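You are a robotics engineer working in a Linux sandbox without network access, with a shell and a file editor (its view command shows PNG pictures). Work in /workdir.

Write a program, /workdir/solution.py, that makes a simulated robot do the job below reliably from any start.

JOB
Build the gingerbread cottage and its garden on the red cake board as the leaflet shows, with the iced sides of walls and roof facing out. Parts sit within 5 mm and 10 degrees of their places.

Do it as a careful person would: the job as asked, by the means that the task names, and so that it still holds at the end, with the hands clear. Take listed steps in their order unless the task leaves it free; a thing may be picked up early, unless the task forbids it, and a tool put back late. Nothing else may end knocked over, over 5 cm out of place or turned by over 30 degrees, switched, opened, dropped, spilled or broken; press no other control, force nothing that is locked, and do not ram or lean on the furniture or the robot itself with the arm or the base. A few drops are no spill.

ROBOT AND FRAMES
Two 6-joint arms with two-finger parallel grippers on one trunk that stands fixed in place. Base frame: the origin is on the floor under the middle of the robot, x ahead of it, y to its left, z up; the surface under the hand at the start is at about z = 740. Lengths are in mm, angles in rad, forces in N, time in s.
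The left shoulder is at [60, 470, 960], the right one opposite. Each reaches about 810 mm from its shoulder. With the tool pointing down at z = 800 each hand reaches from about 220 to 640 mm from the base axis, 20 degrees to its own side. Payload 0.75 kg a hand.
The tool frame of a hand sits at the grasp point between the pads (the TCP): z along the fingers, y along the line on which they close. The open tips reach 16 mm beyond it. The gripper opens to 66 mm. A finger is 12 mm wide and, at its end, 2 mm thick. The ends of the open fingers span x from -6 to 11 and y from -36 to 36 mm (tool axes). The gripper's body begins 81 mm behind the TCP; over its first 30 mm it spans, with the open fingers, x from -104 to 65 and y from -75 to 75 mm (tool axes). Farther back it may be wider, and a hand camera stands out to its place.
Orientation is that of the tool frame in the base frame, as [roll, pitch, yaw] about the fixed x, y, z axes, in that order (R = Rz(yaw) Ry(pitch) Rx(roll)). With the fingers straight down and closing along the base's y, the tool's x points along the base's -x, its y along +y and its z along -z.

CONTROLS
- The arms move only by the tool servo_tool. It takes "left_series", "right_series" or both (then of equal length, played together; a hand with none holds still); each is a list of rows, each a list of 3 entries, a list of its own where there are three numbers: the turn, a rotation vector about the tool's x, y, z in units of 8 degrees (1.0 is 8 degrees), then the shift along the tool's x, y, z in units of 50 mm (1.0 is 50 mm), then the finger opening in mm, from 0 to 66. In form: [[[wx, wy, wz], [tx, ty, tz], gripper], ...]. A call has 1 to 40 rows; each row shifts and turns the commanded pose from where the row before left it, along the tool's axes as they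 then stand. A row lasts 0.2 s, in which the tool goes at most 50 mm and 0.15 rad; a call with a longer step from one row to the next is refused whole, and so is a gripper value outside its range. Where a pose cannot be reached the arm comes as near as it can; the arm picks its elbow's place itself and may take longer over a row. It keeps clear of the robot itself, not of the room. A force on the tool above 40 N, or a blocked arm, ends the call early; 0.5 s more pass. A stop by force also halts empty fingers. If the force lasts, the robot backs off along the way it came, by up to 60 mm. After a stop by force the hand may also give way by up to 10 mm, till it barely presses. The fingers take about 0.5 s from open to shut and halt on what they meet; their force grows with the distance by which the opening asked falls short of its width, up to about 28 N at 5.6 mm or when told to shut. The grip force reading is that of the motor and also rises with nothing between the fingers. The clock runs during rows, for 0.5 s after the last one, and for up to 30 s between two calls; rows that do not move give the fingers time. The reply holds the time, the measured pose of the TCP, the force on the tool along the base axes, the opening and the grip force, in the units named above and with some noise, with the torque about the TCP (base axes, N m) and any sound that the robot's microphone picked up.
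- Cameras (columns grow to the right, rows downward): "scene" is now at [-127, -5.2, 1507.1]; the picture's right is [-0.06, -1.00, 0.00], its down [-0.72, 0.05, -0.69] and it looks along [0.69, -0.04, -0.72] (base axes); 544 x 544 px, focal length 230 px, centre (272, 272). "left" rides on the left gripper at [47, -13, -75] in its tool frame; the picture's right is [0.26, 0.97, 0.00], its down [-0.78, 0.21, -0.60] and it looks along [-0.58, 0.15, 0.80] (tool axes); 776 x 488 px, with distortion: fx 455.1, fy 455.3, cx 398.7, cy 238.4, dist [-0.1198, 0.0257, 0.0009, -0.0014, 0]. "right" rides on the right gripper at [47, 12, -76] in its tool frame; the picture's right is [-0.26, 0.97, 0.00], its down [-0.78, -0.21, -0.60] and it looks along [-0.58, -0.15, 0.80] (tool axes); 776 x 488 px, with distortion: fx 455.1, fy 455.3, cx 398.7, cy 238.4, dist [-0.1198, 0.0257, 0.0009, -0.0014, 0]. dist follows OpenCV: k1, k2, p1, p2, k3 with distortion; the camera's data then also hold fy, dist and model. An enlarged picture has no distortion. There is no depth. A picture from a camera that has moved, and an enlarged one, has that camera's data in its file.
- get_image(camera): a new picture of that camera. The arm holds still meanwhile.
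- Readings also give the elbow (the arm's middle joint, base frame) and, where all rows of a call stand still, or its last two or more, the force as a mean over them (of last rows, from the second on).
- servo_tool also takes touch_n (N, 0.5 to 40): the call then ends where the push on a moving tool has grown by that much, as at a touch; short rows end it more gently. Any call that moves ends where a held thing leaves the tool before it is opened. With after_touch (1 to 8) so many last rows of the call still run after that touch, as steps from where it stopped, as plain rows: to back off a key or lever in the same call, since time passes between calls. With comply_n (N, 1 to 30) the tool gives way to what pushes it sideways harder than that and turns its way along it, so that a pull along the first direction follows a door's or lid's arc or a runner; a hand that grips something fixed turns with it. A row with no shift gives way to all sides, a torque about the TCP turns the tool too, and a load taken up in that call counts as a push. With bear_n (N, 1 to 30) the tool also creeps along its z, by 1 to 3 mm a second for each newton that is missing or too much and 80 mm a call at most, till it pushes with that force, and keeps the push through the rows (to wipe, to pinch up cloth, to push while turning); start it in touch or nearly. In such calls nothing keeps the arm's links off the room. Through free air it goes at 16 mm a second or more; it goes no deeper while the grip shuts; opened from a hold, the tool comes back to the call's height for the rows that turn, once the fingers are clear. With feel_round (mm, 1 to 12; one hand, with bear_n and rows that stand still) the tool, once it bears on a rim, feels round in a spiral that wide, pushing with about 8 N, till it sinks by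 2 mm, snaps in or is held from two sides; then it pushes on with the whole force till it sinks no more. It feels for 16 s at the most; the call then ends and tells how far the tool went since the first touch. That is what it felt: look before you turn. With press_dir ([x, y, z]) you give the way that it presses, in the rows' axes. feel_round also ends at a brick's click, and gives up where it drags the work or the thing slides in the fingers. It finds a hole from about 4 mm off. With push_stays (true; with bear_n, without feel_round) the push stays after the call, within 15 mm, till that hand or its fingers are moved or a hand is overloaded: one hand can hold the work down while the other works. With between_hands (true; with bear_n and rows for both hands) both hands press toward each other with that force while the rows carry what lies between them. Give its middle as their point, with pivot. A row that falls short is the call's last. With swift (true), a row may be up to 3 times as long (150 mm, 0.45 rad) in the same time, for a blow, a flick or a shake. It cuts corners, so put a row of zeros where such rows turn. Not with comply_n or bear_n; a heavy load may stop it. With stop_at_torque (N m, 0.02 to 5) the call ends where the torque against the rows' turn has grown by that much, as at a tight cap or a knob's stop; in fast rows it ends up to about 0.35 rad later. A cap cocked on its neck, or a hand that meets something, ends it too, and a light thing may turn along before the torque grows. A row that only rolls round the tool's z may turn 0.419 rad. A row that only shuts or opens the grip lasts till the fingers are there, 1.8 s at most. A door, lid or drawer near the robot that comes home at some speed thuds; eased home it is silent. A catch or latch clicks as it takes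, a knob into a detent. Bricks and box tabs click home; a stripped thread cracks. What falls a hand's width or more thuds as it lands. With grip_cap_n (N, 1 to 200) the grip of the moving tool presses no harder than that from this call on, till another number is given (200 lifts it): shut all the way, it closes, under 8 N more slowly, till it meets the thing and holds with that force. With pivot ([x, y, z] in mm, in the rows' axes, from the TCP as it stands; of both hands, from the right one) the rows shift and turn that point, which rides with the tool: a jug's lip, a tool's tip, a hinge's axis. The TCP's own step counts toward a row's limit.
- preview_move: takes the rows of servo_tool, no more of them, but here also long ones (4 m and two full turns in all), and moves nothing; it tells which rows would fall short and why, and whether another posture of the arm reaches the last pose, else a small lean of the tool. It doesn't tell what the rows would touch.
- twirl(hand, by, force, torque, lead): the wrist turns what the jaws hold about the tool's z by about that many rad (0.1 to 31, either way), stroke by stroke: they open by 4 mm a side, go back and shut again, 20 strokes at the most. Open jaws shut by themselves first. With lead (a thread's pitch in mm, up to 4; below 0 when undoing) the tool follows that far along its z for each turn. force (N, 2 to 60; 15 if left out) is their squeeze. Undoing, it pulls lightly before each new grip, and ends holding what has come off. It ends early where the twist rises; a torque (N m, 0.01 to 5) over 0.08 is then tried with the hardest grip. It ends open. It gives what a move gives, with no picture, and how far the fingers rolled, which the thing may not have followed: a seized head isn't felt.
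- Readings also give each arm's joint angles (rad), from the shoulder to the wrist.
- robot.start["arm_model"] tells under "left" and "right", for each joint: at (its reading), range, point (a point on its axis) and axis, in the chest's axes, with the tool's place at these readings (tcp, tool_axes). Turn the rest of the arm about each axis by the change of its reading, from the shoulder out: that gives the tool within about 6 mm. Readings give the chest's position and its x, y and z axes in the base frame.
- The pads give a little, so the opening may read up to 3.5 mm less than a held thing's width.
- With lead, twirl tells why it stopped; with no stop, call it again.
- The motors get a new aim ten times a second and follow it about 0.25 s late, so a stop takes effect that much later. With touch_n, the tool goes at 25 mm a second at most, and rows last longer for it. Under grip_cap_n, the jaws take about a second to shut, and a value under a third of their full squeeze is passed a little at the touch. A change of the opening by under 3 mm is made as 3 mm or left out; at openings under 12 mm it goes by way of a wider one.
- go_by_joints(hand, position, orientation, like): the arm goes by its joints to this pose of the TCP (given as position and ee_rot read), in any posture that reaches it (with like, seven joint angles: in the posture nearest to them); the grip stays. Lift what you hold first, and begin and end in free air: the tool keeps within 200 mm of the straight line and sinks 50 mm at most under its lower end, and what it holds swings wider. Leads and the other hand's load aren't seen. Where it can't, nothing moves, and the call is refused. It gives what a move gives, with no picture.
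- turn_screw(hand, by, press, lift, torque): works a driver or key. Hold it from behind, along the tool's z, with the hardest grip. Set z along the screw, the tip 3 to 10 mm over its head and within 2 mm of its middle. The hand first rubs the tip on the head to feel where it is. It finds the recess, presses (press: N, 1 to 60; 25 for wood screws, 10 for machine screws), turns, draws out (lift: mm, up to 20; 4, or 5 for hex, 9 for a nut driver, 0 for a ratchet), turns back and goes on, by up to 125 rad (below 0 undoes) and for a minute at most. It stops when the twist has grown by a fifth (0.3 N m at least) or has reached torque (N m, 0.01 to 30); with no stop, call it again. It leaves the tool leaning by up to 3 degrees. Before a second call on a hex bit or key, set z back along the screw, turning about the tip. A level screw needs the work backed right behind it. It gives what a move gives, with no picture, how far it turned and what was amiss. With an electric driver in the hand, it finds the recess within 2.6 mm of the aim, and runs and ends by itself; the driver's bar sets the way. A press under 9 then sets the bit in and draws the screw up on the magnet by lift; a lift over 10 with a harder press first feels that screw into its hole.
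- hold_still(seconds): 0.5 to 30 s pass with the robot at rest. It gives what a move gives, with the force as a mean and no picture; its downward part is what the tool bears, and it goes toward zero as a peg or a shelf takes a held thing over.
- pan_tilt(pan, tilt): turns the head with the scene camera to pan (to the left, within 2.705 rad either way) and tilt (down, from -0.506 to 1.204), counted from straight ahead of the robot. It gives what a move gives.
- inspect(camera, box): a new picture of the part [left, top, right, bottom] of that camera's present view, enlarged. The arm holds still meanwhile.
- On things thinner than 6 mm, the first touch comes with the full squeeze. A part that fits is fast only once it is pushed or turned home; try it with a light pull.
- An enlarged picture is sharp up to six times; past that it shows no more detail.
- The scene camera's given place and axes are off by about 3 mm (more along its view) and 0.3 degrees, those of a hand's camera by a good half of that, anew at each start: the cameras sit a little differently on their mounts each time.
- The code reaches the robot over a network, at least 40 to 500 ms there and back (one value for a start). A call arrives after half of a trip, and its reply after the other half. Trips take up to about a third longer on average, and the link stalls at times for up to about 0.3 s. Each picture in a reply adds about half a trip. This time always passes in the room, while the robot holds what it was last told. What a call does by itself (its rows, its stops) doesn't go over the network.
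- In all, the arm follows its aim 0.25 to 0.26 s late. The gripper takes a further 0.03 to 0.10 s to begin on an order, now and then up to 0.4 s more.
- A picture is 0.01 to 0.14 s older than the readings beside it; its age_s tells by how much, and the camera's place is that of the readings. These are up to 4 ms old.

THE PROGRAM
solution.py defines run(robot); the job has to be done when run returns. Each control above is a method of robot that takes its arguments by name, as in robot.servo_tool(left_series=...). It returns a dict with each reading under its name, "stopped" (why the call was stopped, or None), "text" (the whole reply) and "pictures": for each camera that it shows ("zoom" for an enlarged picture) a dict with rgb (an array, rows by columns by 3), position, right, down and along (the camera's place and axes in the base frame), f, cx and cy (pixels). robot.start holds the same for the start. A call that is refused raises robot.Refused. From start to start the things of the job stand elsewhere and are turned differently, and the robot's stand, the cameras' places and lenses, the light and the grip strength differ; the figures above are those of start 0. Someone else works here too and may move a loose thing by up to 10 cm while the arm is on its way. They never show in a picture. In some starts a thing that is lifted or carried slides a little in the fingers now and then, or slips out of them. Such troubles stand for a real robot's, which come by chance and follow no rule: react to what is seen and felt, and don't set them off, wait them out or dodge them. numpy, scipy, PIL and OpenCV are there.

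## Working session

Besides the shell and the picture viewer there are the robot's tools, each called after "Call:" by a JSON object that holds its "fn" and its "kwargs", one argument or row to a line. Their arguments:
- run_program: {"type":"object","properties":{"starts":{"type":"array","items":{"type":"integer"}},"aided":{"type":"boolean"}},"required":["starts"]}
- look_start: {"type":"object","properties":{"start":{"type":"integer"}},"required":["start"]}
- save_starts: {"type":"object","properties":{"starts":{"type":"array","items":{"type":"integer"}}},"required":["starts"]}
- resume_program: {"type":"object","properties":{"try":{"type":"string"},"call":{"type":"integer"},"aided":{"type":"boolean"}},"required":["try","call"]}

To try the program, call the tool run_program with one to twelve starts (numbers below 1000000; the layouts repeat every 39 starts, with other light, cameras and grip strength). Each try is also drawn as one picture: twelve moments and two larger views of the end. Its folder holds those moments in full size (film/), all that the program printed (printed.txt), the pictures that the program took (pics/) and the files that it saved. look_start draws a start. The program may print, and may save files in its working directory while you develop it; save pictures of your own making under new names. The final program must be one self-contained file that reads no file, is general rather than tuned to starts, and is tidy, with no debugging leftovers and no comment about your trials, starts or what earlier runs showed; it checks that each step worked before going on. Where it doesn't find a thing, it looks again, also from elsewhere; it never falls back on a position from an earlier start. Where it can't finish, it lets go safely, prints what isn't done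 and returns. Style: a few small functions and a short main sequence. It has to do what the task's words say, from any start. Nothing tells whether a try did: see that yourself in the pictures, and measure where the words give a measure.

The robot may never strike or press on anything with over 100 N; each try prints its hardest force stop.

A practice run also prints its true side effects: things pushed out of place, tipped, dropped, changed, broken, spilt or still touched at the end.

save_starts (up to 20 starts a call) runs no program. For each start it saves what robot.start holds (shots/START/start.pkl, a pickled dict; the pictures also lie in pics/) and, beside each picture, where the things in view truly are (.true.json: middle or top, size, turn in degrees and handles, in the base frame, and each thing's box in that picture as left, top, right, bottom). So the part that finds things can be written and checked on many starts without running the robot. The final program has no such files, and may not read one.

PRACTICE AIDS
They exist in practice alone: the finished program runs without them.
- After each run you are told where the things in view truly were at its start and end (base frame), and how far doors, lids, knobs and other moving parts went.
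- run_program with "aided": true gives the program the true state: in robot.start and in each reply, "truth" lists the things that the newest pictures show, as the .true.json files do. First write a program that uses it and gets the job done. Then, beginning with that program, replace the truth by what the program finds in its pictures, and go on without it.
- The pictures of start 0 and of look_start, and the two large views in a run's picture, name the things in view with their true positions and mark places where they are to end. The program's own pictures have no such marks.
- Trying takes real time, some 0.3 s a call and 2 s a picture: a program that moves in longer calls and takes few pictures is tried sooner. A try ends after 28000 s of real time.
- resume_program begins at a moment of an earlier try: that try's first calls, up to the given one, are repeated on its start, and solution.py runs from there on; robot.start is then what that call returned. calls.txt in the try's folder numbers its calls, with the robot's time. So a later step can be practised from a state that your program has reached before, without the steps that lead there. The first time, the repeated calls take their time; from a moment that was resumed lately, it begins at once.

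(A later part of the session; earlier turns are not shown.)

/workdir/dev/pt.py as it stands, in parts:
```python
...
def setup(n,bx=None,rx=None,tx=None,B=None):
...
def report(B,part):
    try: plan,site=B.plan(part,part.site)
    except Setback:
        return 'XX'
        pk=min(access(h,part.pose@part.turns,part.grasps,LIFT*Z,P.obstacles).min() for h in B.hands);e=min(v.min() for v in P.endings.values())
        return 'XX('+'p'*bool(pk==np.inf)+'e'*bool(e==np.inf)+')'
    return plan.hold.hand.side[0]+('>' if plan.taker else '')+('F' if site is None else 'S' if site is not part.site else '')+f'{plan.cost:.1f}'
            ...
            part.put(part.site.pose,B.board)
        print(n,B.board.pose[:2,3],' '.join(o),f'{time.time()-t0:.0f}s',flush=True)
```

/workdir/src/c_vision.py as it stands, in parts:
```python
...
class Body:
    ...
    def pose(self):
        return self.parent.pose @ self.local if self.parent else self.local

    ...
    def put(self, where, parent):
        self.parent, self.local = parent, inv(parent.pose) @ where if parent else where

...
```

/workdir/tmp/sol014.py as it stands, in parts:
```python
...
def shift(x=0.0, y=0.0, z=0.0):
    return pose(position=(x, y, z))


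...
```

Call:
{"fn": "run_program", "kwargs": {
  "starts": [7,21,25,26,29,34,11,0,9,17],
  "aided": true
}}

```text
start 7: the program ran to its end; ended at 1798 s after 1191 calls; force stops 7, the hardest at 42 N; side effects: none; picture: runs/019_start7/film.png
truly, at the start (base frame, mm): gingerbread side wall middle [390.0, 230.0, 785.0], turned -90.0 degrees; gingerbread side wall middle [444.0, 230.0, 785.0], turned -90.0 degrees; gingerbread door gable middle [606.0, 230.0, 807.0], turned -90.0 degrees; gingerbread window gable middle [660.0, 230.0, 807.0], turned -90.0 degrees; sugar door middle [415.0, 340.0, 773.0], turned 0.0 degrees; gingerbread roof panel middle [498.0, 230.0, 798.0], turned -90.0 degrees; gingerbread roof panel middle [552.0, 230.0, 798.0], turned -90.0 degrees; gingerbread chimney middle [490.0, 340.0, 771.0], turned -90.0 degrees; tree cookie middle [595.0, -250.0, 788.0], turned -90.0 degrees; tree cookie middle [595.0, -325.0, 788.0], turned -90.0 degrees; tree cookie middle [595.0, -400.0, 788.0], turned -90.0 degrees; lollipop middle [550.0, -206.0, 771.0], turned 99.0 degrees; lollipop middle [539.0, -315.0, 759.0], turned 6.0 degrees; gingerbread fence middle [465.0, -275.0, 770.0], turned -90.0 degrees; gingerbread fence middle [465.0, -375.0, 770.0], turned -90.0 degrees; gumdrop middle [421.0, -244.0, 762.0], turned -136.0 degrees
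truly, at the end (base frame, mm): gingerbread side wall middle [320.0, 225.0, 783.0], turned -89.0 degrees; gingerbread side wall middle [374.0, 227.0, 783.0], turned -89.0 degrees; gingerbread door gable middle [536.0, 229.0, 807.0], turned -89.0 degrees; gingerbread window gable middle [589.0, 230.0, 807.0], turned -89.0 degrees; sugar door middle [344.0, 336.0, 771.0], turned 1.0 degrees; gingerbread roof panel middle [428.0, 227.0, 797.0], turned -89.0 degrees; gingerbread roof panel middle [483.0, 228.0, 797.0], turned -89.0 degrees; gingerbread chimney middle [419.0, 336.0, 770.0], turned -89.0 degrees; tree cookie middle [609.0, -122.0, 788.0], turned -87.0 degrees; tree cookie middle [529.0, 91.0, 788.0], turned -87.0 degrees; tree cookie middle [598.0, 94.0, 788.0], turned -87.0 degrees; lollipop middle [477.0, -116.0, 783.0], turned 125.0 degrees; lollipop middle [468.0, 74.0, 783.0], turned 149.0 degrees; gingerbread fence middle [421.0, -120.0, 770.0], turned -87.0 degrees; gingerbread fence middle [411.0, 73.0, 770.0], turned 93.0 degrees; gumdrop middle [456.0, 8.0, 762.0], turned 160.0 degrees
Trying again: the lollipop has caught on its way in.
Trying again: the lollipop has caught on its way in.
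The rack would not slide to its place.
The board would not slide to its place.
Not in place: side wall, side wall, door gable, window gable, door, roof panel, roof panel, chimney.

start 21: the program ran to its end; ended at 1604 s after 1007 calls; force stops 4, the hardest at 40 N; side effects: none; picture: runs/019_start21/film.png
truly, at the start (base frame, mm): gingerbread side wall middle [294.0, 338.0, 785.0], turned -94.0 degrees; gingerbread side wall middle [348.0, 334.0, 785.0], turned -94.0 degrees; gingerbread door gable middle [509.0, 324.0, 807.0], turned -94.0 degrees; gingerbread window gable middle [563.0, 320.0, 807.0], turned -94.0 degrees; sugar door middle [326.0, 446.0, 773.0], turned -4.0 degrees; gingerbread roof panel middle [402.0, 331.0, 798.0], turned -94.0 degrees; gingerbread roof panel middle [456.0, 327.0, 798.0], turned -94.0 degrees; gingerbread chimney middle [379.0, 446.0, 771.0], turned 176.0 degrees; tree cookie middle [495.0, -150.0, 788.0], turned -90.0 degrees; tree cookie middle [495.0, -225.0, 788.0], turned -90.0 degrees; tree cookie middle [495.0, -300.0, 788.0], turned -90.0 degrees; lollipop middle [452.0, -164.0, 759.0], turned 31.0 degrees; lollipop middle [528.0, -215.0, 759.0], turned 155.0 degrees; gingerbread fence middle [365.0, -175.0, 770.0], turned -90.0 degrees; gingerbread fence middle [365.0, -275.0, 770.0], turned -90.0 degrees; gumdrop middle [260.0, -88.0, 749.0], turned -131.0 degrees
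truly, at the end (base frame, mm): gingerbread side wall middle [294.0, 338.0, 785.0], turned -94.0 degrees; gingerbread side wall middle [348.0, 334.0, 785.0], turned -94.0 degrees; gingerbread door gable middle [509.0, 324.0, 807.0], turned -94.0 degrees; gingerbread window gable middle [563.0, 320.0, 807.0], turned -94.0 degrees; sugar door middle [326.0, 446.0, 773.0], turned -4.0 degrees; gingerbread roof panel middle [402.0, 331.0, 798.0], turned -94.0 degrees; gingerbread roof panel middle [456.0, 327.0, 798.0], turned -94.0 degrees; gingerbread chimney middle [379.0, 446.0, 771.0], turned 176.0 degrees; tree cookie middle [520.0, -42.0, 788.0], turned -90.0 degrees; tree cookie middle [450.0, 173.0, 788.0], turned -91.0 degrees; tree cookie middle [519.0, 173.0, 788.0], turned -91.0 degrees; lollipop middle [388.0, -30.0, 783.0], turned -134.0 degrees; lollipop middle [389.0, 159.0, 783.0], turned -150.0 degrees; gingerbread fence middle [332.0, -31.0, 770.0], turned -90.0 degrees; gingerbread fence middle [332.0, 163.0, 770.0], turned -90.0 degrees; gumdrop middle [373.0, 36.0, 762.0], turned 156.0 degrees
Trying again: the lollipop has caught on its way in.
Trying again: stopped in row 5 (right hand): the arm was blocked (hand on the other arm); the commanded pose is now the measured one.
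Trying again: no free way for the right arm.
Trying again: no free way for the right arm.
Trying again: no free way for the right arm.
Trying again: no free way for the right arm.
Trying again: stopped in row 7 (right hand): the arm was blocked (hand on the other arm); the commanded pose is now the measured one.
Trying again: stopped in row 7 (right hand): the force on the tool passed its limit at 40 N (the readings are from after the stop) (hand on the other arm); the commanded pose is now the measured one.
Trying again: stopped in row 7 (right hand): the arm was blocked (hand on the other arm); the commanded pose is now the measured one.
Trying again: stopped in row 6 (right hand): the arm was blocked (hand on the other arm); the commanded pose is now the measured one.
Trying again: stopped in row 6 (right hand): the force on the tool passed its limit at 40 N (the readings are from after the stop) (hand on the other arm); the commanded pose is now the measured one.
Trying again: stopped in row 6 (right hand): the force on the tool passed its limit at 40 N (the readings are from after the stop) (hand on the other arm); the commanded pose is now the measured one.
Trying again: stopped in row 6 (right hand): the force on the tool passed its limit at 40 N (the readings are from after the stop) (hand on the other arm); the commanded pose is now the measured one.
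Trying again: the fingers missed the yellow gumdrop.
Not in place: side wall, side wall, door gable, window gable, door, roof panel, roof panel, chimney.

start 25: the program ran to its end; ended at 1460 s after 993 calls; force stops 7, the hardest at 40 N; side effects: none; picture: runs/019_start25/film.png
truly, at the start (base frame, mm): gingerbread side wall middle [390.0, 130.0, 785.0], turned -90.0 degrees; gingerbread side wall middle [444.0, 130.0, 785.0], turned -90.0 degrees; gingerbread door gable middle [606.0, 130.0, 807.0], turned -90.0 degrees; gingerbread window gable middle [660.0, 130.0, 807.0], turned -90.0 degrees; sugar door middle [415.0, 240.0, 773.0], turned 0.0 degrees; gingerbread roof panel middle [498.0, 130.0, 798.0], turned -90.0 degrees; gingerbread roof panel middle [552.0, 130.0, 798.0], turned -90.0 degrees; gingerbread chimney middle [490.0, 240.0, 771.0], turned -90.0 degrees; tree cookie middle [595.0, -350.0, 788.0], turned -90.0 degrees; tree cookie middle [595.0, -425.0, 788.0], turned -90.0 degrees; tree cookie middle [595.0, -500.0, 788.0], turned -90.0 degrees; lollipop middle [393.0, -335.0, 761.0], turned -149.0 degrees; lollipop middle [495.0, -476.0, 759.0], turned -1.0 degrees; gingerbread fence middle [465.0, -375.0, 770.0], turned -90.0 degrees; gingerbread fence middle [465.0, -475.0, 770.0], turned -90.0 degrees; gumdrop middle [499.0, -299.0, 749.0], turned 0.0 degrees
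truly, at the end (base frame, mm): gingerbread side wall middle [321.0, 124.0, 783.0], turned -90.0 degrees; gingerbread side wall middle [374.0, 125.0, 783.0], turned -90.0 degrees; gingerbread door gable middle [530.0, 125.0, 807.0], turned -90.0 degrees; gingerbread window gable middle [584.0, 125.0, 807.0], turned -90.0 degrees; sugar door middle [346.0, 234.0, 771.0], turned 0.0 degrees; gingerbread roof panel middle [422.0, 125.0, 797.0], turned -90.0 degrees; gingerbread roof panel middle [483.0, 125.0, 797.0], turned -90.0 degrees; gingerbread chimney middle [420.0, 234.0, 770.0], turned -90.0 degrees; tree cookie middle [613.0, -226.0, 788.0], turned -88.0 degrees; tree cookie middle [535.0, -13.0, 788.0], turned -87.0 degrees; tree cookie middle [604.0, -10.0, 788.0], turned -87.0 degrees; lollipop middle [473.0, -29.0, 783.0], turned -131.0 degrees; lollipop middle [481.0, -218.0, 783.0], turned 119.0 degrees; gingerbread fence middle [425.0, -223.0, 770.0], turned -88.0 degrees; gingerbread fence middle [417.0, -29.0, 770.0], turned 93.0 degrees; gumdrop middle [461.0, -93.0, 762.0], turned 160.0 degrees
Trying again: the purple gumdrop has caught on its way in.
The rack would not slide to its place.
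solution.py:751: RuntimeWarning: Mean of empty slice.
  best = max(fits, key=lambda fit: fit.trust(subject) + fit.matched.mean() + 0.12 * (fit is fits[0]))
  ret = ret.dtype.type(ret / rcount)
Not in place: side wall, side wall, door gable, window gable, door, roof panel, roof panel, chimney.

start 26: the program ran to its end; ended at 1303 s after 843 calls; force stops 5, the hardest at 45 N; side effects: none; picture: runs/019_start26/film.png
truly, at the start (base frame, mm): gingerbread side wall middle [399.0, 285.0, 785.0], turned -90.0 degrees; gingerbread side wall middle [453.0, 285.0, 785.0], turned -90.0 degrees; gingerbread door gable middle [615.0, 285.0, 807.0], turned -90.0 degrees; gingerbread window gable middle [669.0, 285.0, 807.0], turned -90.0 degrees; sugar door middle [424.0, 395.0, 773.0], turned 0.0 degrees; gingerbread roof panel middle [507.0, 285.0, 798.0], turned -90.0 degrees; gingerbread roof panel middle [561.0, 285.0, 798.0], turned -90.0 degrees; gingerbread chimney middle [499.0, 395.0, 771.0], turned -90.0 degrees; tree cookie middle [584.0, -195.0, 788.0], turned -82.0 degrees; tree cookie middle [594.0, -270.0, 788.0], turned -82.0 degrees; tree cookie middle [605.0, -344.0, 788.0], turned -82.0 degrees; lollipop middle [527.0, -189.0, 759.0], turned 154.0 degrees; lollipop middle [659.0, -361.0, 758.0], turned 169.0 degrees; gingerbread fence middle [459.0, -239.0, 770.0], turned -82.0 degrees; gingerbread fence middle [473.0, -338.0, 770.0], turned -82.0 degrees; gumdrop middle [405.0, -163.0, 749.0], turned 4.0 degrees
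truly, at the end (base frame, mm): gingerbread side wall middle [321.0, 284.0, 783.0], turned -90.0 degrees; gingerbread side wall middle [375.0, 284.0, 783.0], turned -90.0 degrees; gingerbread door gable middle [537.0, 284.0, 807.0], turned -90.0 degrees; gingerbread window gable middle [591.0, 284.0, 807.0], turned -90.0 degrees; sugar door middle [347.0, 394.0, 771.0], turned 0.0 degrees; gingerbread roof panel middle [429.0, 284.0, 797.0], turned -90.0 degrees; gingerbread roof panel middle [484.0, 284.0, 797.0], turned -90.0 degrees; gingerbread chimney middle [422.0, 393.0, 770.0], turned -90.0 degrees; tree cookie middle [544.0, -77.0, 788.0], turned -88.0 degrees; tree cookie middle [465.0, 136.0, 788.0], turned -89.0 degrees; tree cookie middle [536.0, 138.0, 788.0], turned -89.0 degrees; lollipop middle [412.0, -69.0, 783.0], turned -81.0 degrees; gingerbread fence middle [355.0, -73.0, 770.0], turned 92.0 degrees; gingerbread fence middle [348.0, 121.0, 770.0], turned -88.0 degrees; biscuit rack middle [456.0, 309.0, 755.0], turned -90.0 degrees; sweets rack middle [526.0, -279.0, 754.0], turned -82.0 degrees
Stopped: the left arm fell short.
Not in place: side wall, side wall, door gable, window gable, door, roof panel, roof panel, chimney, yellow gumdrop, yellow gumdrop.

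start 29: the program ran to its end; ended at 2529 s after 1152 calls; force stops 0; side effects: cottage drop on the floor; picture: runs/019_start29/film.png
truly, at the start (base frame, mm): gingerbread side wall middle [390.0, 222.0, 785.0], turned -87.0 degrees; gingerbread side wall middle [444.0, 225.0, 785.0], turned -87.0 degrees; gingerbread door gable middle [606.0, 232.0, 807.0], turned -87.0 degrees; gingerbread window gable middle [660.0, 235.0, 807.0], turned -87.0 degrees; sugar door middle [410.0, 333.0, 773.0], turned 3.0 degrees; gingerbread roof panel middle [498.0, 227.0, 798.0], turned -87.0 degrees; gingerbread roof panel middle [552.0, 230.0, 798.0], turned -87.0 degrees; gingerbread chimney middle [485.0, 337.0, 771.0], turned -87.0 degrees; tree cookie middle [595.0, -250.0, 788.0], turned -90.0 degrees; tree cookie middle [595.0, -325.0, 788.0], turned -90.0 degrees; tree cookie middle [595.0, -400.0, 788.0], turned -90.0 degrees; lollipop middle [437.0, -284.0, 760.0], turned -27.0 degrees; lollipop middle [549.0, -397.0, 759.0], turned 3.0 degrees; gingerbread fence middle [465.0, -275.0, 770.0], turned -90.0 degrees; gingerbread fence middle [465.0, -375.0, 770.0], turned -90.0 degrees; gumdrop middle [506.0, -193.0, 750.0], turned -25.0 degrees
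truly, at the end (base frame, mm): gingerbread side wall middle [297.0, 225.0, 783.0], turned -88.0 degrees; gingerbread side wall middle [350.0, 228.0, 783.0], turned -88.0 degrees; gingerbread door gable middle [513.0, 232.0, 807.0], turned -88.0 degrees; gingerbread window gable middle [567.0, 235.0, 807.0], turned -88.0 degrees; sugar door middle [319.0, 337.0, 771.0], turned 2.0 degrees; gingerbread roof panel middle [398.0, 229.0, 796.0], turned -88.0 degrees; gingerbread roof panel middle [460.0, 232.0, 797.0], turned -88.0 degrees; gingerbread chimney middle [394.0, 338.0, 769.0], turned -88.0 degrees; tree cookie middle [526.0, -159.0, 788.0], turned -92.0 degrees; tree cookie middle [463.0, 60.0, 788.0], turned -92.0 degrees; tree cookie middle [533.0, 58.0, 788.0], turned -91.0 degrees; lollipop middle [400.0, 48.0, 783.0], turned -47.0 degrees; lollipop middle [394.0, -141.0, 783.0], turned 67.0 degrees; gingerbread fence middle [338.0, -141.0, 770.0], turned 88.0 degrees; gingerbread fence middle [344.0, 53.0, 770.0], turned 88.0 degrees; gumdrop middle [690.0, -398.0, 750.0], turned -87.0 degrees
Trying again: the purple gumdrop is not to be found.
Trying again: the purple gumdrop is not to be found.
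Trying again: the purple gumdrop is not to be found.
Trying again: the purple gumdrop is not to be found.
Trying again: the purple gumdrop is not to be found.
Trying again: the purple gumdrop is not to be found.
Trying again: the lollipop has caught on its way in.
Trying again: the purple gumdrop is not to be found.
Trying again: the purple gumdrop is not to be found.
Trying again: the purple gumdrop is not to be found.
Trying again: the purple gumdrop is not to be found.
Trying again: the purple gumdrop is not to be found.
Trying again: the purple gumdrop is not to be found.
Trying again: the purple gumdrop is not to be found.
Trying again: the purple gumdrop is not to be found.
Trying again: the purple gumdrop is not to be found.
Trying again: the purple gumdrop is not to be found.
Trying again: the purple gumdrop is not to be found.
Trying again: the purple gumdrop is not to be found.
Trying again: the purple gumdrop is not to be found.
Trying again: the purple gumdrop is not to be found.
Trying again: the purple gumdrop is not to be found.
Trying again: the purple gumdrop is not to be found.
Trying again: the purple gumdrop is not to be found.
Trying again: the purple gumdrop is not to be found.
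Trying again: the purple gumdrop is not to be found.
Trying again: the purple gumdrop is not to be found.
Trying again: the purple gumdrop is not to be found.
Trying again: the purple gumdrop is not to be found.
Trying again: the purple gumdrop is not to be found.
Trying again: the purple gumdrop is not to be found.
Trying again: the purple gumdrop is not to be found.
Stopped: the purple gumdrop could not be set in its place.
Not in place: side wall, side wall, door gable, window gable, door, roof panel, roof panel, chimney, purple gumdrop, yellow gumdrop, yellow gumdrop.

start 34: the program ran to its end; ended at 2506 s after 1250 calls; force stops 0; side effects: cottage drop on the floor; cottage lolly broken; picture: runs/019_start34/film.png
truly, at the start (base frame, mm): gingerbread side wall middle [441.0, 166.0, 785.0], turned -87.0 degrees; gingerbread side wall middle [495.0, 169.0, 785.0], turned -87.0 degrees; gingerbread door gable middle [657.0, 178.0, 807.0], turned -87.0 degrees; gingerbread window gable middle [711.0, 181.0, 807.0], turned -87.0 degrees; gingerbread roof panel middle [549.0, 172.0, 798.0], turned -87.0 degrees; gingerbread roof panel middle [603.0, 175.0, 798.0], turned -87.0 degrees; gingerbread chimney middle [535.0, 282.0, 771.0], turned -87.0 degrees; tree cookie middle [645.0, -300.0, 788.0], turned -90.0 degrees; tree cookie middle [645.0, -375.0, 788.0], turned -90.0 degrees; tree cookie middle [645.0, -450.0, 788.0], turned -90.0 degrees; lollipop middle [595.0, -254.0, 753.0], turned -123.0 degrees; lollipop middle [494.0, -494.0, 754.0], turned -131.0 degrees; gingerbread fence middle [515.0, -325.0, 770.0], turned -90.0 degrees; gingerbread fence middle [515.0, -425.0, 770.0], turned -90.0 degrees; gumdrop middle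 [431.0, -209.0, 749.0], turned -64.0 degrees; gumdrop middle [696.0, -375.0, 762.0], turned 18.0 degrees
truly, at the end (base frame, mm): gingerbread side wall middle [307.0, 168.0, 782.0], turned -87.0 degrees; gingerbread side wall middle [361.0, 171.0, 783.0], turned -87.0 degrees; gingerbread door gable middle [516.0, 177.0, 807.0], turned -87.0 degrees; gingerbread window gable middle [577.0, 181.0, 807.0], turned -87.0 degrees; sugar door middle [327.0, 280.0, 771.0], turned 3.0 degrees; gingerbread roof panel middle [408.0, 173.0, 796.0], turned -87.0 degrees; gingerbread roof panel middle [470.0, 176.0, 797.0], turned -87.0 degrees; gingerbread chimney middle [402.0, 282.0, 769.0], turned -87.0 degrees; tree cookie middle [530.0, -206.0, 788.0], turned -92.0 degrees; tree cookie middle [468.0, 12.0, 788.0], turned -91.0 degrees; tree cookie middle [538.0, 10.0, 788.0], turned -92.0 degrees; lollipop middle [402.0, 3.0, 783.0], turned -35.0 degrees; lollipop middle [399.0, -189.0, 783.0], turned 167.0 degrees; gingerbread fence middle [343.0, -189.0, 770.0], turned 89.0 degrees; gingerbread fence middle [349.0, 5.0, 770.0], turned -92.0 degrees; gumdrop middle [696.0, -375.0, 762.0], turned 18.0 degrees
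Trying again: the right arm fell short.
Trying again: the purple gumdrop is not to be found.
Trying again: the purple gumdrop is not to be found.
Trying again: the purple gumdrop is not to be found.
Trying again: the purple gumdrop is not to be found.
Trying again: the purple gumdrop is not to be found.
Trying again: the fingers missed the lollipop.
Trying again: the purple gumdrop is not to be found.
Trying again: the purple gumdrop is not to be found.
Trying again: the purple gumdrop is not to be found.
Trying again: the purple gumdrop is not to be found.
Trying again: the purple gumdrop is not to be found.
Trying again: the purple gumdrop is not to be found.
Trying again: the purple gumdrop is not to be found.
Trying again: the purple gumdrop is not to be found.
Trying again: the purple gumdrop is not to be found.
Trying again: the purple gumdrop is not to be found.
Trying again: the purple gumdrop is not to be found.
Trying again: the purple gumdrop is not to be found.
Trying again: the purple gumdrop is not to be found.
Trying again: the purple gumdrop is not to be found.
Trying again: the purple gumdrop is not to be found.
Trying again: the purple gumdrop is not to be found.
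Trying again: the purple gumdrop is not to be found.
Trying again: the purple gumdrop is not to be found.
Trying again: the purple gumdrop is not to be found.
Trying again: the purple gumdrop is not to be found.
Trying again: the purple gumdrop is not to be found.
Trying again: the purple gumdrop is not to be found.
Trying again: the purple gumdrop is not to be found.
Trying again: the purple gumdrop is not to be found.
Trying again: the purple gumdrop is not to be found.
Stopped: the purple gumdrop could not be set in its place.
Not in place: side wall, side wall, door gable, window gable, door, roof panel, roof panel, chimney, purple gumdrop, purple gumdrop, yellow gumdrop, yellow gumdrop.

start 11: the program ran to its end; ended at 965 s after 675 calls; force stops 0; side effects: none; picture: runs/019_start11/film.png
truly, at the start (base frame, mm): gingerbread side wall middle [299.0, 134.0, 785.0], turned -93.0 degrees; gingerbread side wall middle [353.0, 132.0, 785.0], turned -93.0 degrees; gingerbread door gable middle [514.0, 125.0, 807.0], turned -93.0 degrees; gingerbread window gable middle [568.0, 122.0, 807.0], turned -93.0 degrees; sugar door middle [329.0, 243.0, 773.0], turned -3.0 degrees; gingerbread roof panel middle [406.0, 129.0, 798.0], turned -93.0 degrees; gingerbread roof panel middle [460.0, 127.0, 798.0], turned -93.0 degrees; gingerbread chimney middle [404.0, 240.0, 771.0], turned -93.0 degrees; tree cookie middle [495.0, -350.0, 788.0], turned -90.0 degrees; tree cookie middle [495.0, -425.0, 788.0], turned -90.0 degrees; tree cookie middle [495.0, -500.0, 788.0], turned -90.0 degrees; lollipop middle [272.0, -409.0, 754.0], turned -109.0 degrees; lollipop middle [555.0, -497.0, 759.0], turned -126.0 degrees; gingerbread fence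 middle [365.0, -375.0, 770.0], turned -90.0 degrees; gingerbread fence middle [365.0, -475.0, 770.0], turned -90.0 degrees; gumdrop middle [463.0, -362.0, 762.0], turned 37.0 degrees
truly, at the end (base frame, mm): gingerbread side wall middle [299.0, 134.0, 785.0], turned -93.0 degrees; gingerbread side wall middle [353.0, 132.0, 785.0], turned -93.0 degrees; gingerbread door gable middle [514.0, 125.0, 807.0], turned -93.0 degrees; gingerbread window gable middle [568.0, 122.0, 807.0], turned -93.0 degrees; sugar door middle [329.0, 243.0, 773.0], turned -3.0 degrees; gingerbread roof panel middle [406.0, 129.0, 798.0], turned -93.0 degrees; gingerbread roof panel middle [460.0, 127.0, 798.0], turned -93.0 degrees; gingerbread chimney middle [404.0, 240.0, 771.0], turned -93.0 degrees; tree cookie middle [521.0, -241.0, 788.0], turned -91.0 degrees; tree cookie middle [454.0, -25.0, 788.0], turned -91.0 degrees; tree cookie middle [524.0, -25.0, 788.0], turned -91.0 degrees; lollipop middle [392.0, -37.0, 783.0], turned -99.0 degrees; lollipop middle [389.0, -227.0, 783.0], turned 78.0 degrees; gingerbread fence middle [333.0, -228.0, 770.0], turned -91.0 degrees; gingerbread fence middle [336.0, -34.0, 770.0], turned -91.0 degrees; gumdrop middle [375.0, -162.0, 762.0], turned -63.0 degrees
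Not in place: side wall, side wall, door gable, window gable, door, roof panel, roof panel, chimney.

start 0: the program ran to its end; ended at 1952 s after 1263 calls; force stops 0; side effects: none; picture: runs/019_start0/film.png
truly, at the start (base frame, mm): gingerbread side wall middle [440.0, 185.0, 785.0], turned -87.0 degrees; gingerbread side wall middle [494.0, 188.0, 785.0], turned -87.0 degrees; gingerbread door gable middle [656.0, 197.0, 807.0], turned -87.0 degrees; gingerbread window gable middle [710.0, 201.0, 807.0], turned -87.0 degrees; gingerbread roof panel middle [548.0, 191.0, 798.0], turned -87.0 degrees; gingerbread roof panel middle [602.0, 194.0, 798.0], turned -87.0 degrees; gingerbread chimney middle [534.0, 301.0, 771.0], turned -87.0 degrees; tree cookie middle [645.0, -300.0, 788.0], turned -90.0 degrees; tree cookie middle [645.0, -375.0, 788.0], turned -90.0 degrees; tree cookie middle [645.0, -450.0, 788.0], turned -90.0 degrees; lollipop middle [432.0, -262.0, 756.0], turned 172.0 degrees; lollipop middle [720.0, -409.0, 759.0], turned -3.0 degrees; gingerbread fence middle [515.0, -325.0, 770.0], turned -90.0 degrees; gingerbread fence middle [515.0, -425.0, 770.0], turned -90.0 degrees; gumdrop middle [614.0, -336.0, 762.0], turned 156.0 degrees; gumdrop middle [573.0, -359.0, 762.0], turned -88.0 degrees
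truly, at the end (base frame, mm): gingerbread side wall middle [440.0, 185.0, 785.0], turned -87.0 degrees; gingerbread side wall middle [494.0, 188.0, 785.0], turned -87.0 degrees; gingerbread door gable middle [656.0, 197.0, 807.0], turned -87.0 degrees; gingerbread window gable middle [710.0, 201.0, 807.0], turned -87.0 degrees; gingerbread roof panel middle [548.0, 191.0, 798.0], turned -87.0 degrees; gingerbread roof panel middle [602.0, 194.0, 798.0], turned -87.0 degrees; gingerbread chimney middle [534.0, 301.0, 771.0], turned -87.0 degrees; tree cookie middle [662.0, -172.0, 788.0], turned -87.0 degrees; tree cookie middle [580.0, 40.0, 788.0], turned -86.0 degrees; tree cookie middle [650.0, 44.0, 788.0], turned -87.0 degrees; lollipop middle [519.0, 23.0, 783.0], turned 146.0 degrees; lollipop middle [530.0, -166.0, 783.0], turned -142.0 degrees; gingerbread fence middle [474.0, -171.0, 770.0], turned -87.0 degrees; gingerbread fence middle [463.0, 22.0, 770.0], turned -87.0 degrees; gumdrop middle [511.0, -101.0, 762.0], turned 169.0 degrees; gumdrop middle [508.0, -42.0, 762.0], turned 90.0 degrees
Trying again: the lollipop has caught on its way in.
The rack would not slide to its place.
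Trying again: the lollipop has caught on its way in.
Trying again: the lollipop has caught on its way in.
Trying again: the lollipop has caught on its way in.
Trying again: the lollipop has caught on its way in.
Trying again: the lollipop has caught on its way in.
The board would not slide to its place.
Trying again: the yellow gumdrop is not where it was thought to be.
Not in place: side wall, side wall, door gable, window gable, door, roof panel, roof panel, chimney.

start 9: the program ran to its end; ended at 1318 s after 832 calls; force stops 0; side effects: none; picture: runs/019_start9/film.png
truly, at the start (base frame, mm): gingerbread side wall middle [290.0, 324.0, 785.0], turned -87.0 degrees; gingerbread side wall middle [344.0, 327.0, 785.0], turned -87.0 degrees; gingerbread door gable middle [506.0, 336.0, 807.0], turned -87.0 degrees; gingerbread window gable middle [560.0, 339.0, 807.0], turned -87.0 degrees; sugar door middle [309.0, 435.0, 773.0], turned 3.0 degrees; gingerbread roof panel middle [398.0, 330.0, 798.0], turned -87.0 degrees; gingerbread roof panel middle [452.0, 333.0, 798.0], turned -87.0 degrees; gingerbread chimney middle [384.0, 439.0, 771.0], turned -87.0 degrees; tree cookie middle [495.0, -150.0, 788.0], turned -90.0 degrees; tree cookie middle [495.0, -225.0, 788.0], turned -90.0 degrees; tree cookie middle [495.0, -300.0, 788.0], turned -90.0 degrees; lollipop middle [437.0, -146.0, 759.0], turned -72.0 degrees; lollipop middle [578.0, -212.0, 771.0], turned -63.0 degrees; gingerbread fence middle [365.0, -175.0, 770.0], turned -90.0 degrees; gingerbread fence middle [365.0, -275.0, 770.0], turned -90.0 degrees; gumdrop middle [389.0, -121.0, 762.0], turned -86.0 degrees
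truly, at the end (base frame, mm): gingerbread side wall middle [290.0, 324.0, 785.0], turned -87.0 degrees; gingerbread side wall middle [344.0, 327.0, 785.0], turned -87.0 degrees; gingerbread door gable middle [506.0, 336.0, 807.0], turned -87.0 degrees; gingerbread window gable middle [560.0, 339.0, 807.0], turned -87.0 degrees; sugar door middle [309.0, 435.0, 773.0], turned 3.0 degrees; gingerbread roof panel middle [398.0, 330.0, 798.0], turned -87.0 degrees; gingerbread roof panel middle [452.0, 333.0, 798.0], turned -87.0 degrees; gingerbread chimney middle [384.0, 439.0, 771.0], turned -87.0 degrees; tree cookie middle [520.0, -43.0, 788.0], turned -90.0 degrees; tree cookie middle [450.0, 173.0, 788.0], turned -91.0 degrees; tree cookie middle [521.0, 173.0, 788.0], turned -91.0 degrees; lollipop middle [388.0, 160.0, 783.0], turned 145.0 degrees; lollipop middle [388.0, -30.0, 783.0], turned -66.0 degrees; gingerbread fence middle [332.0, -32.0, 770.0], turned -90.0 degrees; gingerbread fence middle [333.0, 163.0, 770.0], turned -90.0 degrees; gumdrop middle [373.0, 96.0, 762.0], turned 157.0 degrees
Trying again: the lollipop has caught on its way in.
Trying again: the purple gumdrop is not where it was thought to be.
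Trying again: the purple gumdrop is not where it was thought to be.
Not in place: side wall, side wall, door gable, window gable, door, roof panel, roof panel, chimney.

start 17: the program ran to its end; ended at 937 s after 633 calls; force stops 0; side effects: none; picture: runs/019_start17/film.png
truly, at the start (base frame, mm): gingerbread side wall middle [293.0, 184.0, 785.0], turned -93.0 degrees; gingerbread side wall middle [347.0, 182.0, 785.0], turned -93.0 degrees; gingerbread door gable middle [508.0, 174.0, 807.0], turned -93.0 degrees; gingerbread window gable middle [562.0, 171.0, 807.0], turned -93.0 degrees; sugar door middle [323.0, 293.0, 773.0], turned -3.0 degrees; gingerbread roof panel middle [401.0, 179.0, 798.0], turned -93.0 degrees; gingerbread roof panel middle [455.0, 176.0, 798.0], turned -93.0 degrees; gingerbread chimney middle [398.0, 289.0, 771.0], turned -93.0 degrees; tree cookie middle [495.0, -300.0, 788.0], turned -90.0 degrees; tree cookie middle [495.0, -375.0, 788.0], turned -90.0 degrees; tree cookie middle [495.0, -450.0, 788.0], turned -90.0 degrees; lollipop middle [363.0, -261.0, 757.0], turned 60.0 degrees; lollipop middle [537.0, -360.0, 759.0], turned 4.0 degrees; gingerbread fence middle [365.0, -325.0, 770.0], turned -90.0 degrees; gingerbread fence middle [365.0, -425.0, 770.0], turned -90.0 degrees; gumdrop middle [393.0, -339.0, 762.0], turned 148.0 degrees
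truly, at the end (base frame, mm): gingerbread side wall middle [293.0, 184.0, 785.0], turned -93.0 degrees; gingerbread side wall middle [347.0, 182.0, 785.0], turned -93.0 degrees; gingerbread door gable middle [508.0, 174.0, 807.0], turned -93.0 degrees; gingerbread window gable middle [562.0, 171.0, 807.0], turned -93.0 degrees; sugar door middle [323.0, 293.0, 773.0], turned -3.0 degrees; gingerbread roof panel middle [401.0, 179.0, 798.0], turned -93.0 degrees; gingerbread roof panel middle [455.0, 176.0, 798.0], turned -93.0 degrees; gingerbread chimney middle [398.0, 289.0, 771.0], turned -93.0 degrees; tree cookie middle [520.0, -193.0, 788.0], turned -91.0 degrees; tree cookie middle [450.0, 23.0, 788.0], turned -90.0 degrees; tree cookie middle [521.0, 23.0, 788.0], turned -90.0 degrees; lollipop middle [389.0, 11.0, 783.0], turned 76.0 degrees; lollipop middle [388.0, -180.0, 783.0], turned -126.0 degrees; gingerbread fence middle [332.0, -182.0, 770.0], turned 90.0 degrees; gingerbread fence middle [333.0, 12.0, 770.0], turned 90.0 degrees; gumdrop middle [373.0, -116.0, 762.0], turned -3.0 degrees
Not in place: side wall, side wall, door gable, window gable, door, roof panel, roof panel, chimney.
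```

```bash
cd /workdir; for s in 7 0; do echo == $s; grep -n "drag\|^.*plate \(board\|rack\)\|!!" runs/019_start$s/dev.log | sed -E 's/ +/ /g' | cut -c1-150 | awk 'NR>3' | head -64; done
```

```text
== 7
125:[146 293s] plate board at [492. -48.1] off home [-42.6 -11.1 0. -0. 0. -1.2]
126:[146 293s] drag board
142:[166 331s] plate board at [444.9 -46.2] off home [-89.7 -9.2 -0. 0. 0. -1.6]
143:[166 331s] drag rack
159:[188 373s] plate rack at [437.8 248.1] off home [-86.2 -0.1 0. -0. -0.4 0.2]
601:[770 1101s] plate board at [445. -46.2] off home [-89.5 -9.3 -0. 0. 0. -1.6]
603:[771 1101s] plate rack at [438. 248.] off home [-86.1 -0.1 0.1 -0. -0.5 0.2]
608:[773 1101s] drag rack
618:[791 1128s] !! ['stopped in row 13 (left hand): the force on the tool passed its limit at 40 N (the readings are from after the stop); the command
621:[793 1132s] SETBACK drag stopped in row 13 (left hand): the force on the tool passed its limit at 40 N (the readings are from after the stop); the
624:[795 1138s] plate rack at [452.9 246. ] off home [-71.1 -2.1 0. 0. -0.4 1.1]
625:[795 1138s] drag rack
635:[812 1164s] !! ['stopped in row 9 (left hand): the force on the tool passed its limit at 42 N (the readings are from after the stop); the commande
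638:[814 1168s] SETBACK drag stopped in row 9 (left hand): the force on the tool passed its limit at 42 N (the readings are from after the stop); the 
641:[816 1174s] plate rack at [453. 245.9] off home [-71.1 -2.3 0. 0. -0.4 1.1]
642:[816 1174s] drag rack
652:[828 1194s] !! ['stopped in row 9 (left hand): the force on the tool passed its limit at 42 N (the readings are from after the stop); the commande
655:[830 1198s] SETBACK drag stopped in row 9 (left hand): the force on the tool passed its limit at 42 N (the readings are from after the stop); the 
658:[832 1206s] plate rack at [453. 245.8] off home [-71.1 -2.3 -0. 0. -0.4 1. ]
659:[832 1206s] drag rack
669:[847 1229s] !! ['stopped in row 9 (left hand): the force on the tool passed its limit at 42 N (the readings are from after the stop); the commande
672:[849 1233s] SETBACK drag stopped in row 9 (left hand): the force on the tool passed its limit at 42 N (the readings are from after the stop); the 
675:[851 1238s] plate rack at [452.9 245.5] off home [-71.2 -2.6 -0. 0. -0.4 1.1]
676:[851 1238s] drag rack
677:[852 1241s] !! ["left hand out of reach, approached as far as the arm can: row 8 (row 8: the arm can't take that pose from this posture; short by 
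678:[852 1241s] SETBACK drag the left arm fell short
681:[854 1244s] plate rack at [453. 245.6] off home [-71.1 -2.6 -0. 0. -0.4 1.1]
682:[854 1244s] drag rack
692:[868 1264s] !! ['stopped in row 9 (left hand): the force on the tool passed its limit at 41 N (the readings are from after the stop); the commande
695:[870 1268s] SETBACK drag stopped in row 9 (left hand): the force on the tool passed its limit at 41 N (the readings are from after the stop); the 
698:[872 1273s] plate rack at [453. 245.5] off home [-71.1 -2.7 -0.1 -0. -0.5 1.1]
699:[872 1273s] drag rack
709:[887 1297s] !! ['stopped in row 9 (left hand): the force on the tool passed its limit at 42 N (the readings are from after the stop); the commande
712:[889 1300s] SETBACK drag stopped in row 9 (left hand): the force on the tool passed its limit at 42 N (the readings are from after the stop); the 
715:[891 1306s] plate rack at [453. 245.5] off home [-71. -2.7 -0.1 0. -0.5 1. ]
716:[891 1306s] drag rack
726:[903 1325s] !! ['stopped in row 9 (left hand): the force on the tool passed its limit at 40 N (the readings are from after the stop); the commande
729:[905 1329s] SETBACK drag stopped in row 9 (left hand): the force on the tool passed its limit at 40 N (the readings are from after the stop); the 
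732:[907 1334s] plate rack at [453.1 245.4] off home [-71. -2.7 -0.1 0. -0.5 1. ]
733:[907 1334s] drag board
749:[927 1373s] plate board at [476.9 -30.4] off home [-57.6 6.5 -0. 0. 0.1 0.4]
750:[927 1373s] drag board
766:[946 1411s] plate board at [514.1 -17.6] off home [-20.5 19.3 -0. 0. 0.2 1.9]
767:[946 1411s] drag board
783:[968 1452s] plate board at [515.5 -19.1] off home [-19.1 17.9 -0. -0. 0.2 2.5]
784:[968 1452s] drag board
800:[992 1495s] plate board at [516. -19.5] off home [-18.6 17.5 -0. -0. 0.2 2.6]
801:[992 1495s] drag board
817:[1012 1533s] plate board at [516.1 -19.7] off home [-18.4 17.3 -0. -0. 0.2 2.7]
818:[1012 1533s] drag board
831:[1030 1561s] !! ["right hand out of reach, approached as far as the arm can: row 1 (row 1: the arm can't take that pose from this posture; short b
833:[1030 1561s] SETBACK drag the right arm fell short
836:[1032 1569s] plate board at [516.8 -20.3] off home [-17.7 16.6 -0. -0. 0.2 2.9]
837:[1032 1569s] drag board
853:[1050 1606s] plate board at [517.6 -20.4] off home [-16.9 16.5 -0. -0. 0.2 2.9]
854:[1050 1606s] drag board
870:[1073 1648s] plate board at [518.4 -20.1] off home [-16.1 16.8 -0. -0. 0.3 2.8]
911:[1131 1729s] plate board at [518.5 -20.1] off home [-16.1 16.8 -0. -0. 0.3 2.8]
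913:[1132 1729s] plate rack at [453.2 245.5] off home [-70.9 -2.7 -0.1 0. -0.5 1. ]
== 0
143:[175 347s] plate board at [510.6 -99.4] off home [-77.7 -15.7 -0. 0. 0. -0.7]
144:[175 347s] drag board
160:[196 389s] plate board at [450. -98.8] off home [-138.2 -15. -0. 0. 0. -2. ]
161:[196 389s] drag rack
162:[196 389s] SETBACK drag the fingers can get no hold of the rack
164:[197 389s] plate rack at [578.2 214.4] off home [ 0. 0.1 0. -0. 0. 0. ]
165:[197 389s] drag rack
166:[197 389s] SETBACK drag the fingers can get no hold of the rack
168:[198 389s] plate rack at [578.2 214.4] off home [ 0. 0.1 0. -0. 0. 0. ]
169:[198 389s] drag rack
170:[198 389s] SETBACK drag the fingers can get no hold of the rack
172:[199 389s] plate rack at [578.2 214.4] off home [-0. 0.1 0. -0. 0. 0. ]
173:[199 389s] drag rack
174:[199 389s] SETBACK drag the fingers can get no hold of the rack
176:[200 389s] plate rack at [578.2 214.3] off home [-0. 0.1 0. -0. 0. 0. ]
177:[200 389s] drag rack
178:[200 389s] SETBACK drag the fingers can get no hold of the rack
180:[201 389s] plate rack at [578.1 214.3] off home [-0. 0.1 0.1 -0.1 0. 0. ]
181:[201 389s] drag rack
182:[201 389s] SETBACK drag the fingers can get no hold of the rack
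184:[202 389s] plate rack at [578.2 214.3] off home [-0. 0.1 0.1 -0.1 0. 0. ]
185:[202 389s] drag rack
186:[202 389s] SETBACK drag the fingers can get no hold of the rack
188:[203 389s] plate rack at [578.1 214.3] off home [-0.1 0.1 0.1 -0. 0. 0. ]
189:[203 389s] drag rack
190:[203 389s] SETBACK drag the fingers can get no hold of the rack
192:[204 389s] plate rack at [578.1 214.3] off home [-0.1 0.1 0.1 -0.1 0. 0. ]
273:[311 550s] plate board at [450. -98.8] off home [-138.3 -15. -0. 0. 0.1 -2. ]
275:[312 550s] plate rack at [578.1 214.3] off home [-0.1 0.1 0.1 -0.1 0. 0. ]
522:[642 981s] plate board at [450. -98.9] off home [-138.3 -15.1 -0.1 0. 0. -1.9]
524:[643 981s] plate rack at [578.1 214.3] off home [-0.1 0.1 0.1 -0.1 0. 0. ]
632:[777 1167s] plate board at [450. -98.9] off home [-138.3 -15.1 -0.1 0.1 0. -1.9]
634:[778 1167s] plate rack at [578.1 214.3] off home [-0.1 0. 0.1 -0.1 0. 0. ]
678:[833 1241s] plate board at [450.1 -98.8] off home [-138.2 -15.1 -0.1 0.1 0.1 -1.9]
680:[834 1241s] plate rack at [578.1 214.3] off home [-0.1 0. 0.1 -0.1 0. 0. ]
725:[889 1330s] plate board at [450.1 -98.8] off home [-138.2 -15. -0.1 0.1 0.1 -1.9]
727:[890 1330s] plate rack at [578.1 214.3] off home [-0.1 0. 0.1 -0.1 0. 0. ]
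766:[933 1389s] drag board
783:[953 1433s] plate board at [506.4 -74.3] off home [-81.9 9.5 -0.1 0. 0.1 0.1]
784:[953 1433s] drag board
802:[978 1479s] plate board at [576.4 -58.9] off home [-11.8 24.9 -0.1 -0. 0.1 1.3]
803:[978 1479s] drag board
822:[1005 1526s] plate board at [574.2 -65.9] off home [-14. 17.9 -0.1 -0. 0.1 3. ]
823:[1005 1526s] drag board
839:[1027 1569s] plate board at [574.4 -66.1] off home [-13.8 17.6 -0.1 -0.1 0.1 3. ]
840:[1027 1569s] drag board
858:[1057 1619s] plate board at [574.7 -66. ] off home [-13.5 17.7 -0.1 -0.1 0.1 3. ]
859:[1057 1619s] drag board
875:[1079 1662s] plate board at [574.7 -66.7] off home [-13.6 17.1 -0.2 -0. 0.1 3.2]
876:[1079 1662s] drag board
892:[1099 1701s] plate board at [575. -66.9] off home [-13.3 16.9 -0.2 -0.1 0.1 3.2]
893:[1099 1701s] drag board
909:[1119 1740s] plate board at [574.9 -67.2] off home [-13.3 16.5 -0.2 -0.1 0.1 3.3]
921:[1128 1762s] plate board at [574.9 -67.2] off home [-13.3 16.5 -0.3 -0.1 0.1 3.3]
923:[1129 1762s] plate rack at [578.1 214.3] off home [-0.1 0. 0.1 -0.1 0. 0. ]
974:[1200 1870s] plate board at [575. -67.3] off home [-13.3 16.5 -0.3 -0. 0.1 3.3]
976:[1201 1870s] plate rack at [578.1 214.3] off home [-0.1 0. 0.1 -0.1 0. 0. ]
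```

```bash
cd /workdir/dev && cat > pt4.py <<'EOF'
# planner on the rack's parts, the rack drawn by the given amount
from pt import *
for n in eval(sys.argv[1]):
    t0=time.time();B=setup(n,440,None,None);o=[]
    for i,part in enumerate(B.parts[:8]):
        if i==2: B.rack.local=shift(-float(sys.argv[2]))@B.rack.local
        o.append(part.name.split()[0][:4]+':'+report(B,part))
        part.put(part.site.pose,B.board)
    print(n,sys.argv[2],B.rack.pose[:2,3],' '.join(o),f'{time.time()-t0:.0f}s',flush=True)
EOF
(python pt4.py "[0,5,10,25,1,7,8,6]" 0 2>/dev/null > ../tmp/o1 & python pt4.py "[0,5,10,25,1,7,8,6]" 45 2>/dev/null > ../tmp/o2; wait); cat ../tmp/o1 ../tmp/o2
```

```text
0 0 [573.77 212.04] side:l3.9 side:lS0.4 door:l2.7 wind:XX door:l>6.2 roof:l>5.0 roof:l4.2 chim:l0.2 17s
5 0 [574.22 257.7 ] side:l0.8 side:l5.3 door:l2.3 wind:XX door:l1.7 roof:l>4.9 roof:l4.2 chim:l0.2 14s
10 0 [577.86 350.91] side:l0.4 side:l0.7 door:XX wind:XX door:l2.2 roof:l>4.8 roof:l4.5 chim:l0.1 15s
25 0 [525. 150.] side:r1.3 side:r>8.5 door:l1.3 wind:XX door:lS1.2 roof:r4.3 roof:l5.9 chim:l>4.1 24s
1 0 [532.35 203.78] side:l2.1 side:l>5.1 door:l1.4 wind:XX door:lS1.2 roof:l>5.1 roof:l4.2 chim:l0.2 18s
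7 0 [525. 250.] side:l0.8 side:l>5.1 door:l1.0 wind:XX door:l1.5 roof:l>4.5 roof:l4.2 chim:l0.2 14s
8 0 [525.9  318.59] side:l0.4 side:l1.4 door:l1.0 wind:l>8.5 door:l1.8 roof:l>4.7 roof:l4.2 chim:l0.2 16s
6 0 [475. 150.] side:r0.8 side:l>4.9 door:l1.3 wind:l>7.0 door:lS1.2 roof:r4.2 roof:l>5.5 chim:l>4.1 24s
0 45 [528.77 212.04] side:l3.9 side:lS0.4 door:l1.0 wind:XX door:l>6.1 roof:l>4.8 roof:l4.2 chim:l0.2 18s
5 45 [529.22 257.7 ] side:l0.8 side:l5.3 door:l1.0 wind:XX door:l1.5 roof:l>5.0 roof:l4.2 chim:l0.2 15s
10 45 [532.86 350.91] side:l0.4 side:l0.7 door:l1.1 wind:XX door:l2.1 roof:l4.7 roof:l4.2 chim:l0.1 14s
25 45 [480. 150.] side:r1.3 side:r>8.5 door:l1.3 wind:l>7.1 door:lS1.2 roof:r4.2 roof:l>5.3 chim:l>3.9 25s
1 45 [487.35 203.78] side:l2.1 side:l>5.4 door:l1.1 wind:l>10.4 door:lS1.2 roof:r4.7 roof:l4.2 chim:l0.2 20s
7 45 [480. 250.] side:l0.8 side:l>5.1 door:l1.0 wind:l>8.5 door:l2.3 roof:l>4.8 roof:l4.2 chim:l0.2 16s
8 45 [480.9  318.59] side:l0.4 side:l1.4 door:l1.0 wind:l>8.2 door:l2.1 roof:l>5.0 roof:l4.2 chim:l0.1 16s
6 45 [430. 150.] side:r0.8 side:l>5.4 door:l1.3 wind:l>5.9 door:lS1.2 roof:r4.2 roof:l>5.5 chim:l>3.8 23s
```

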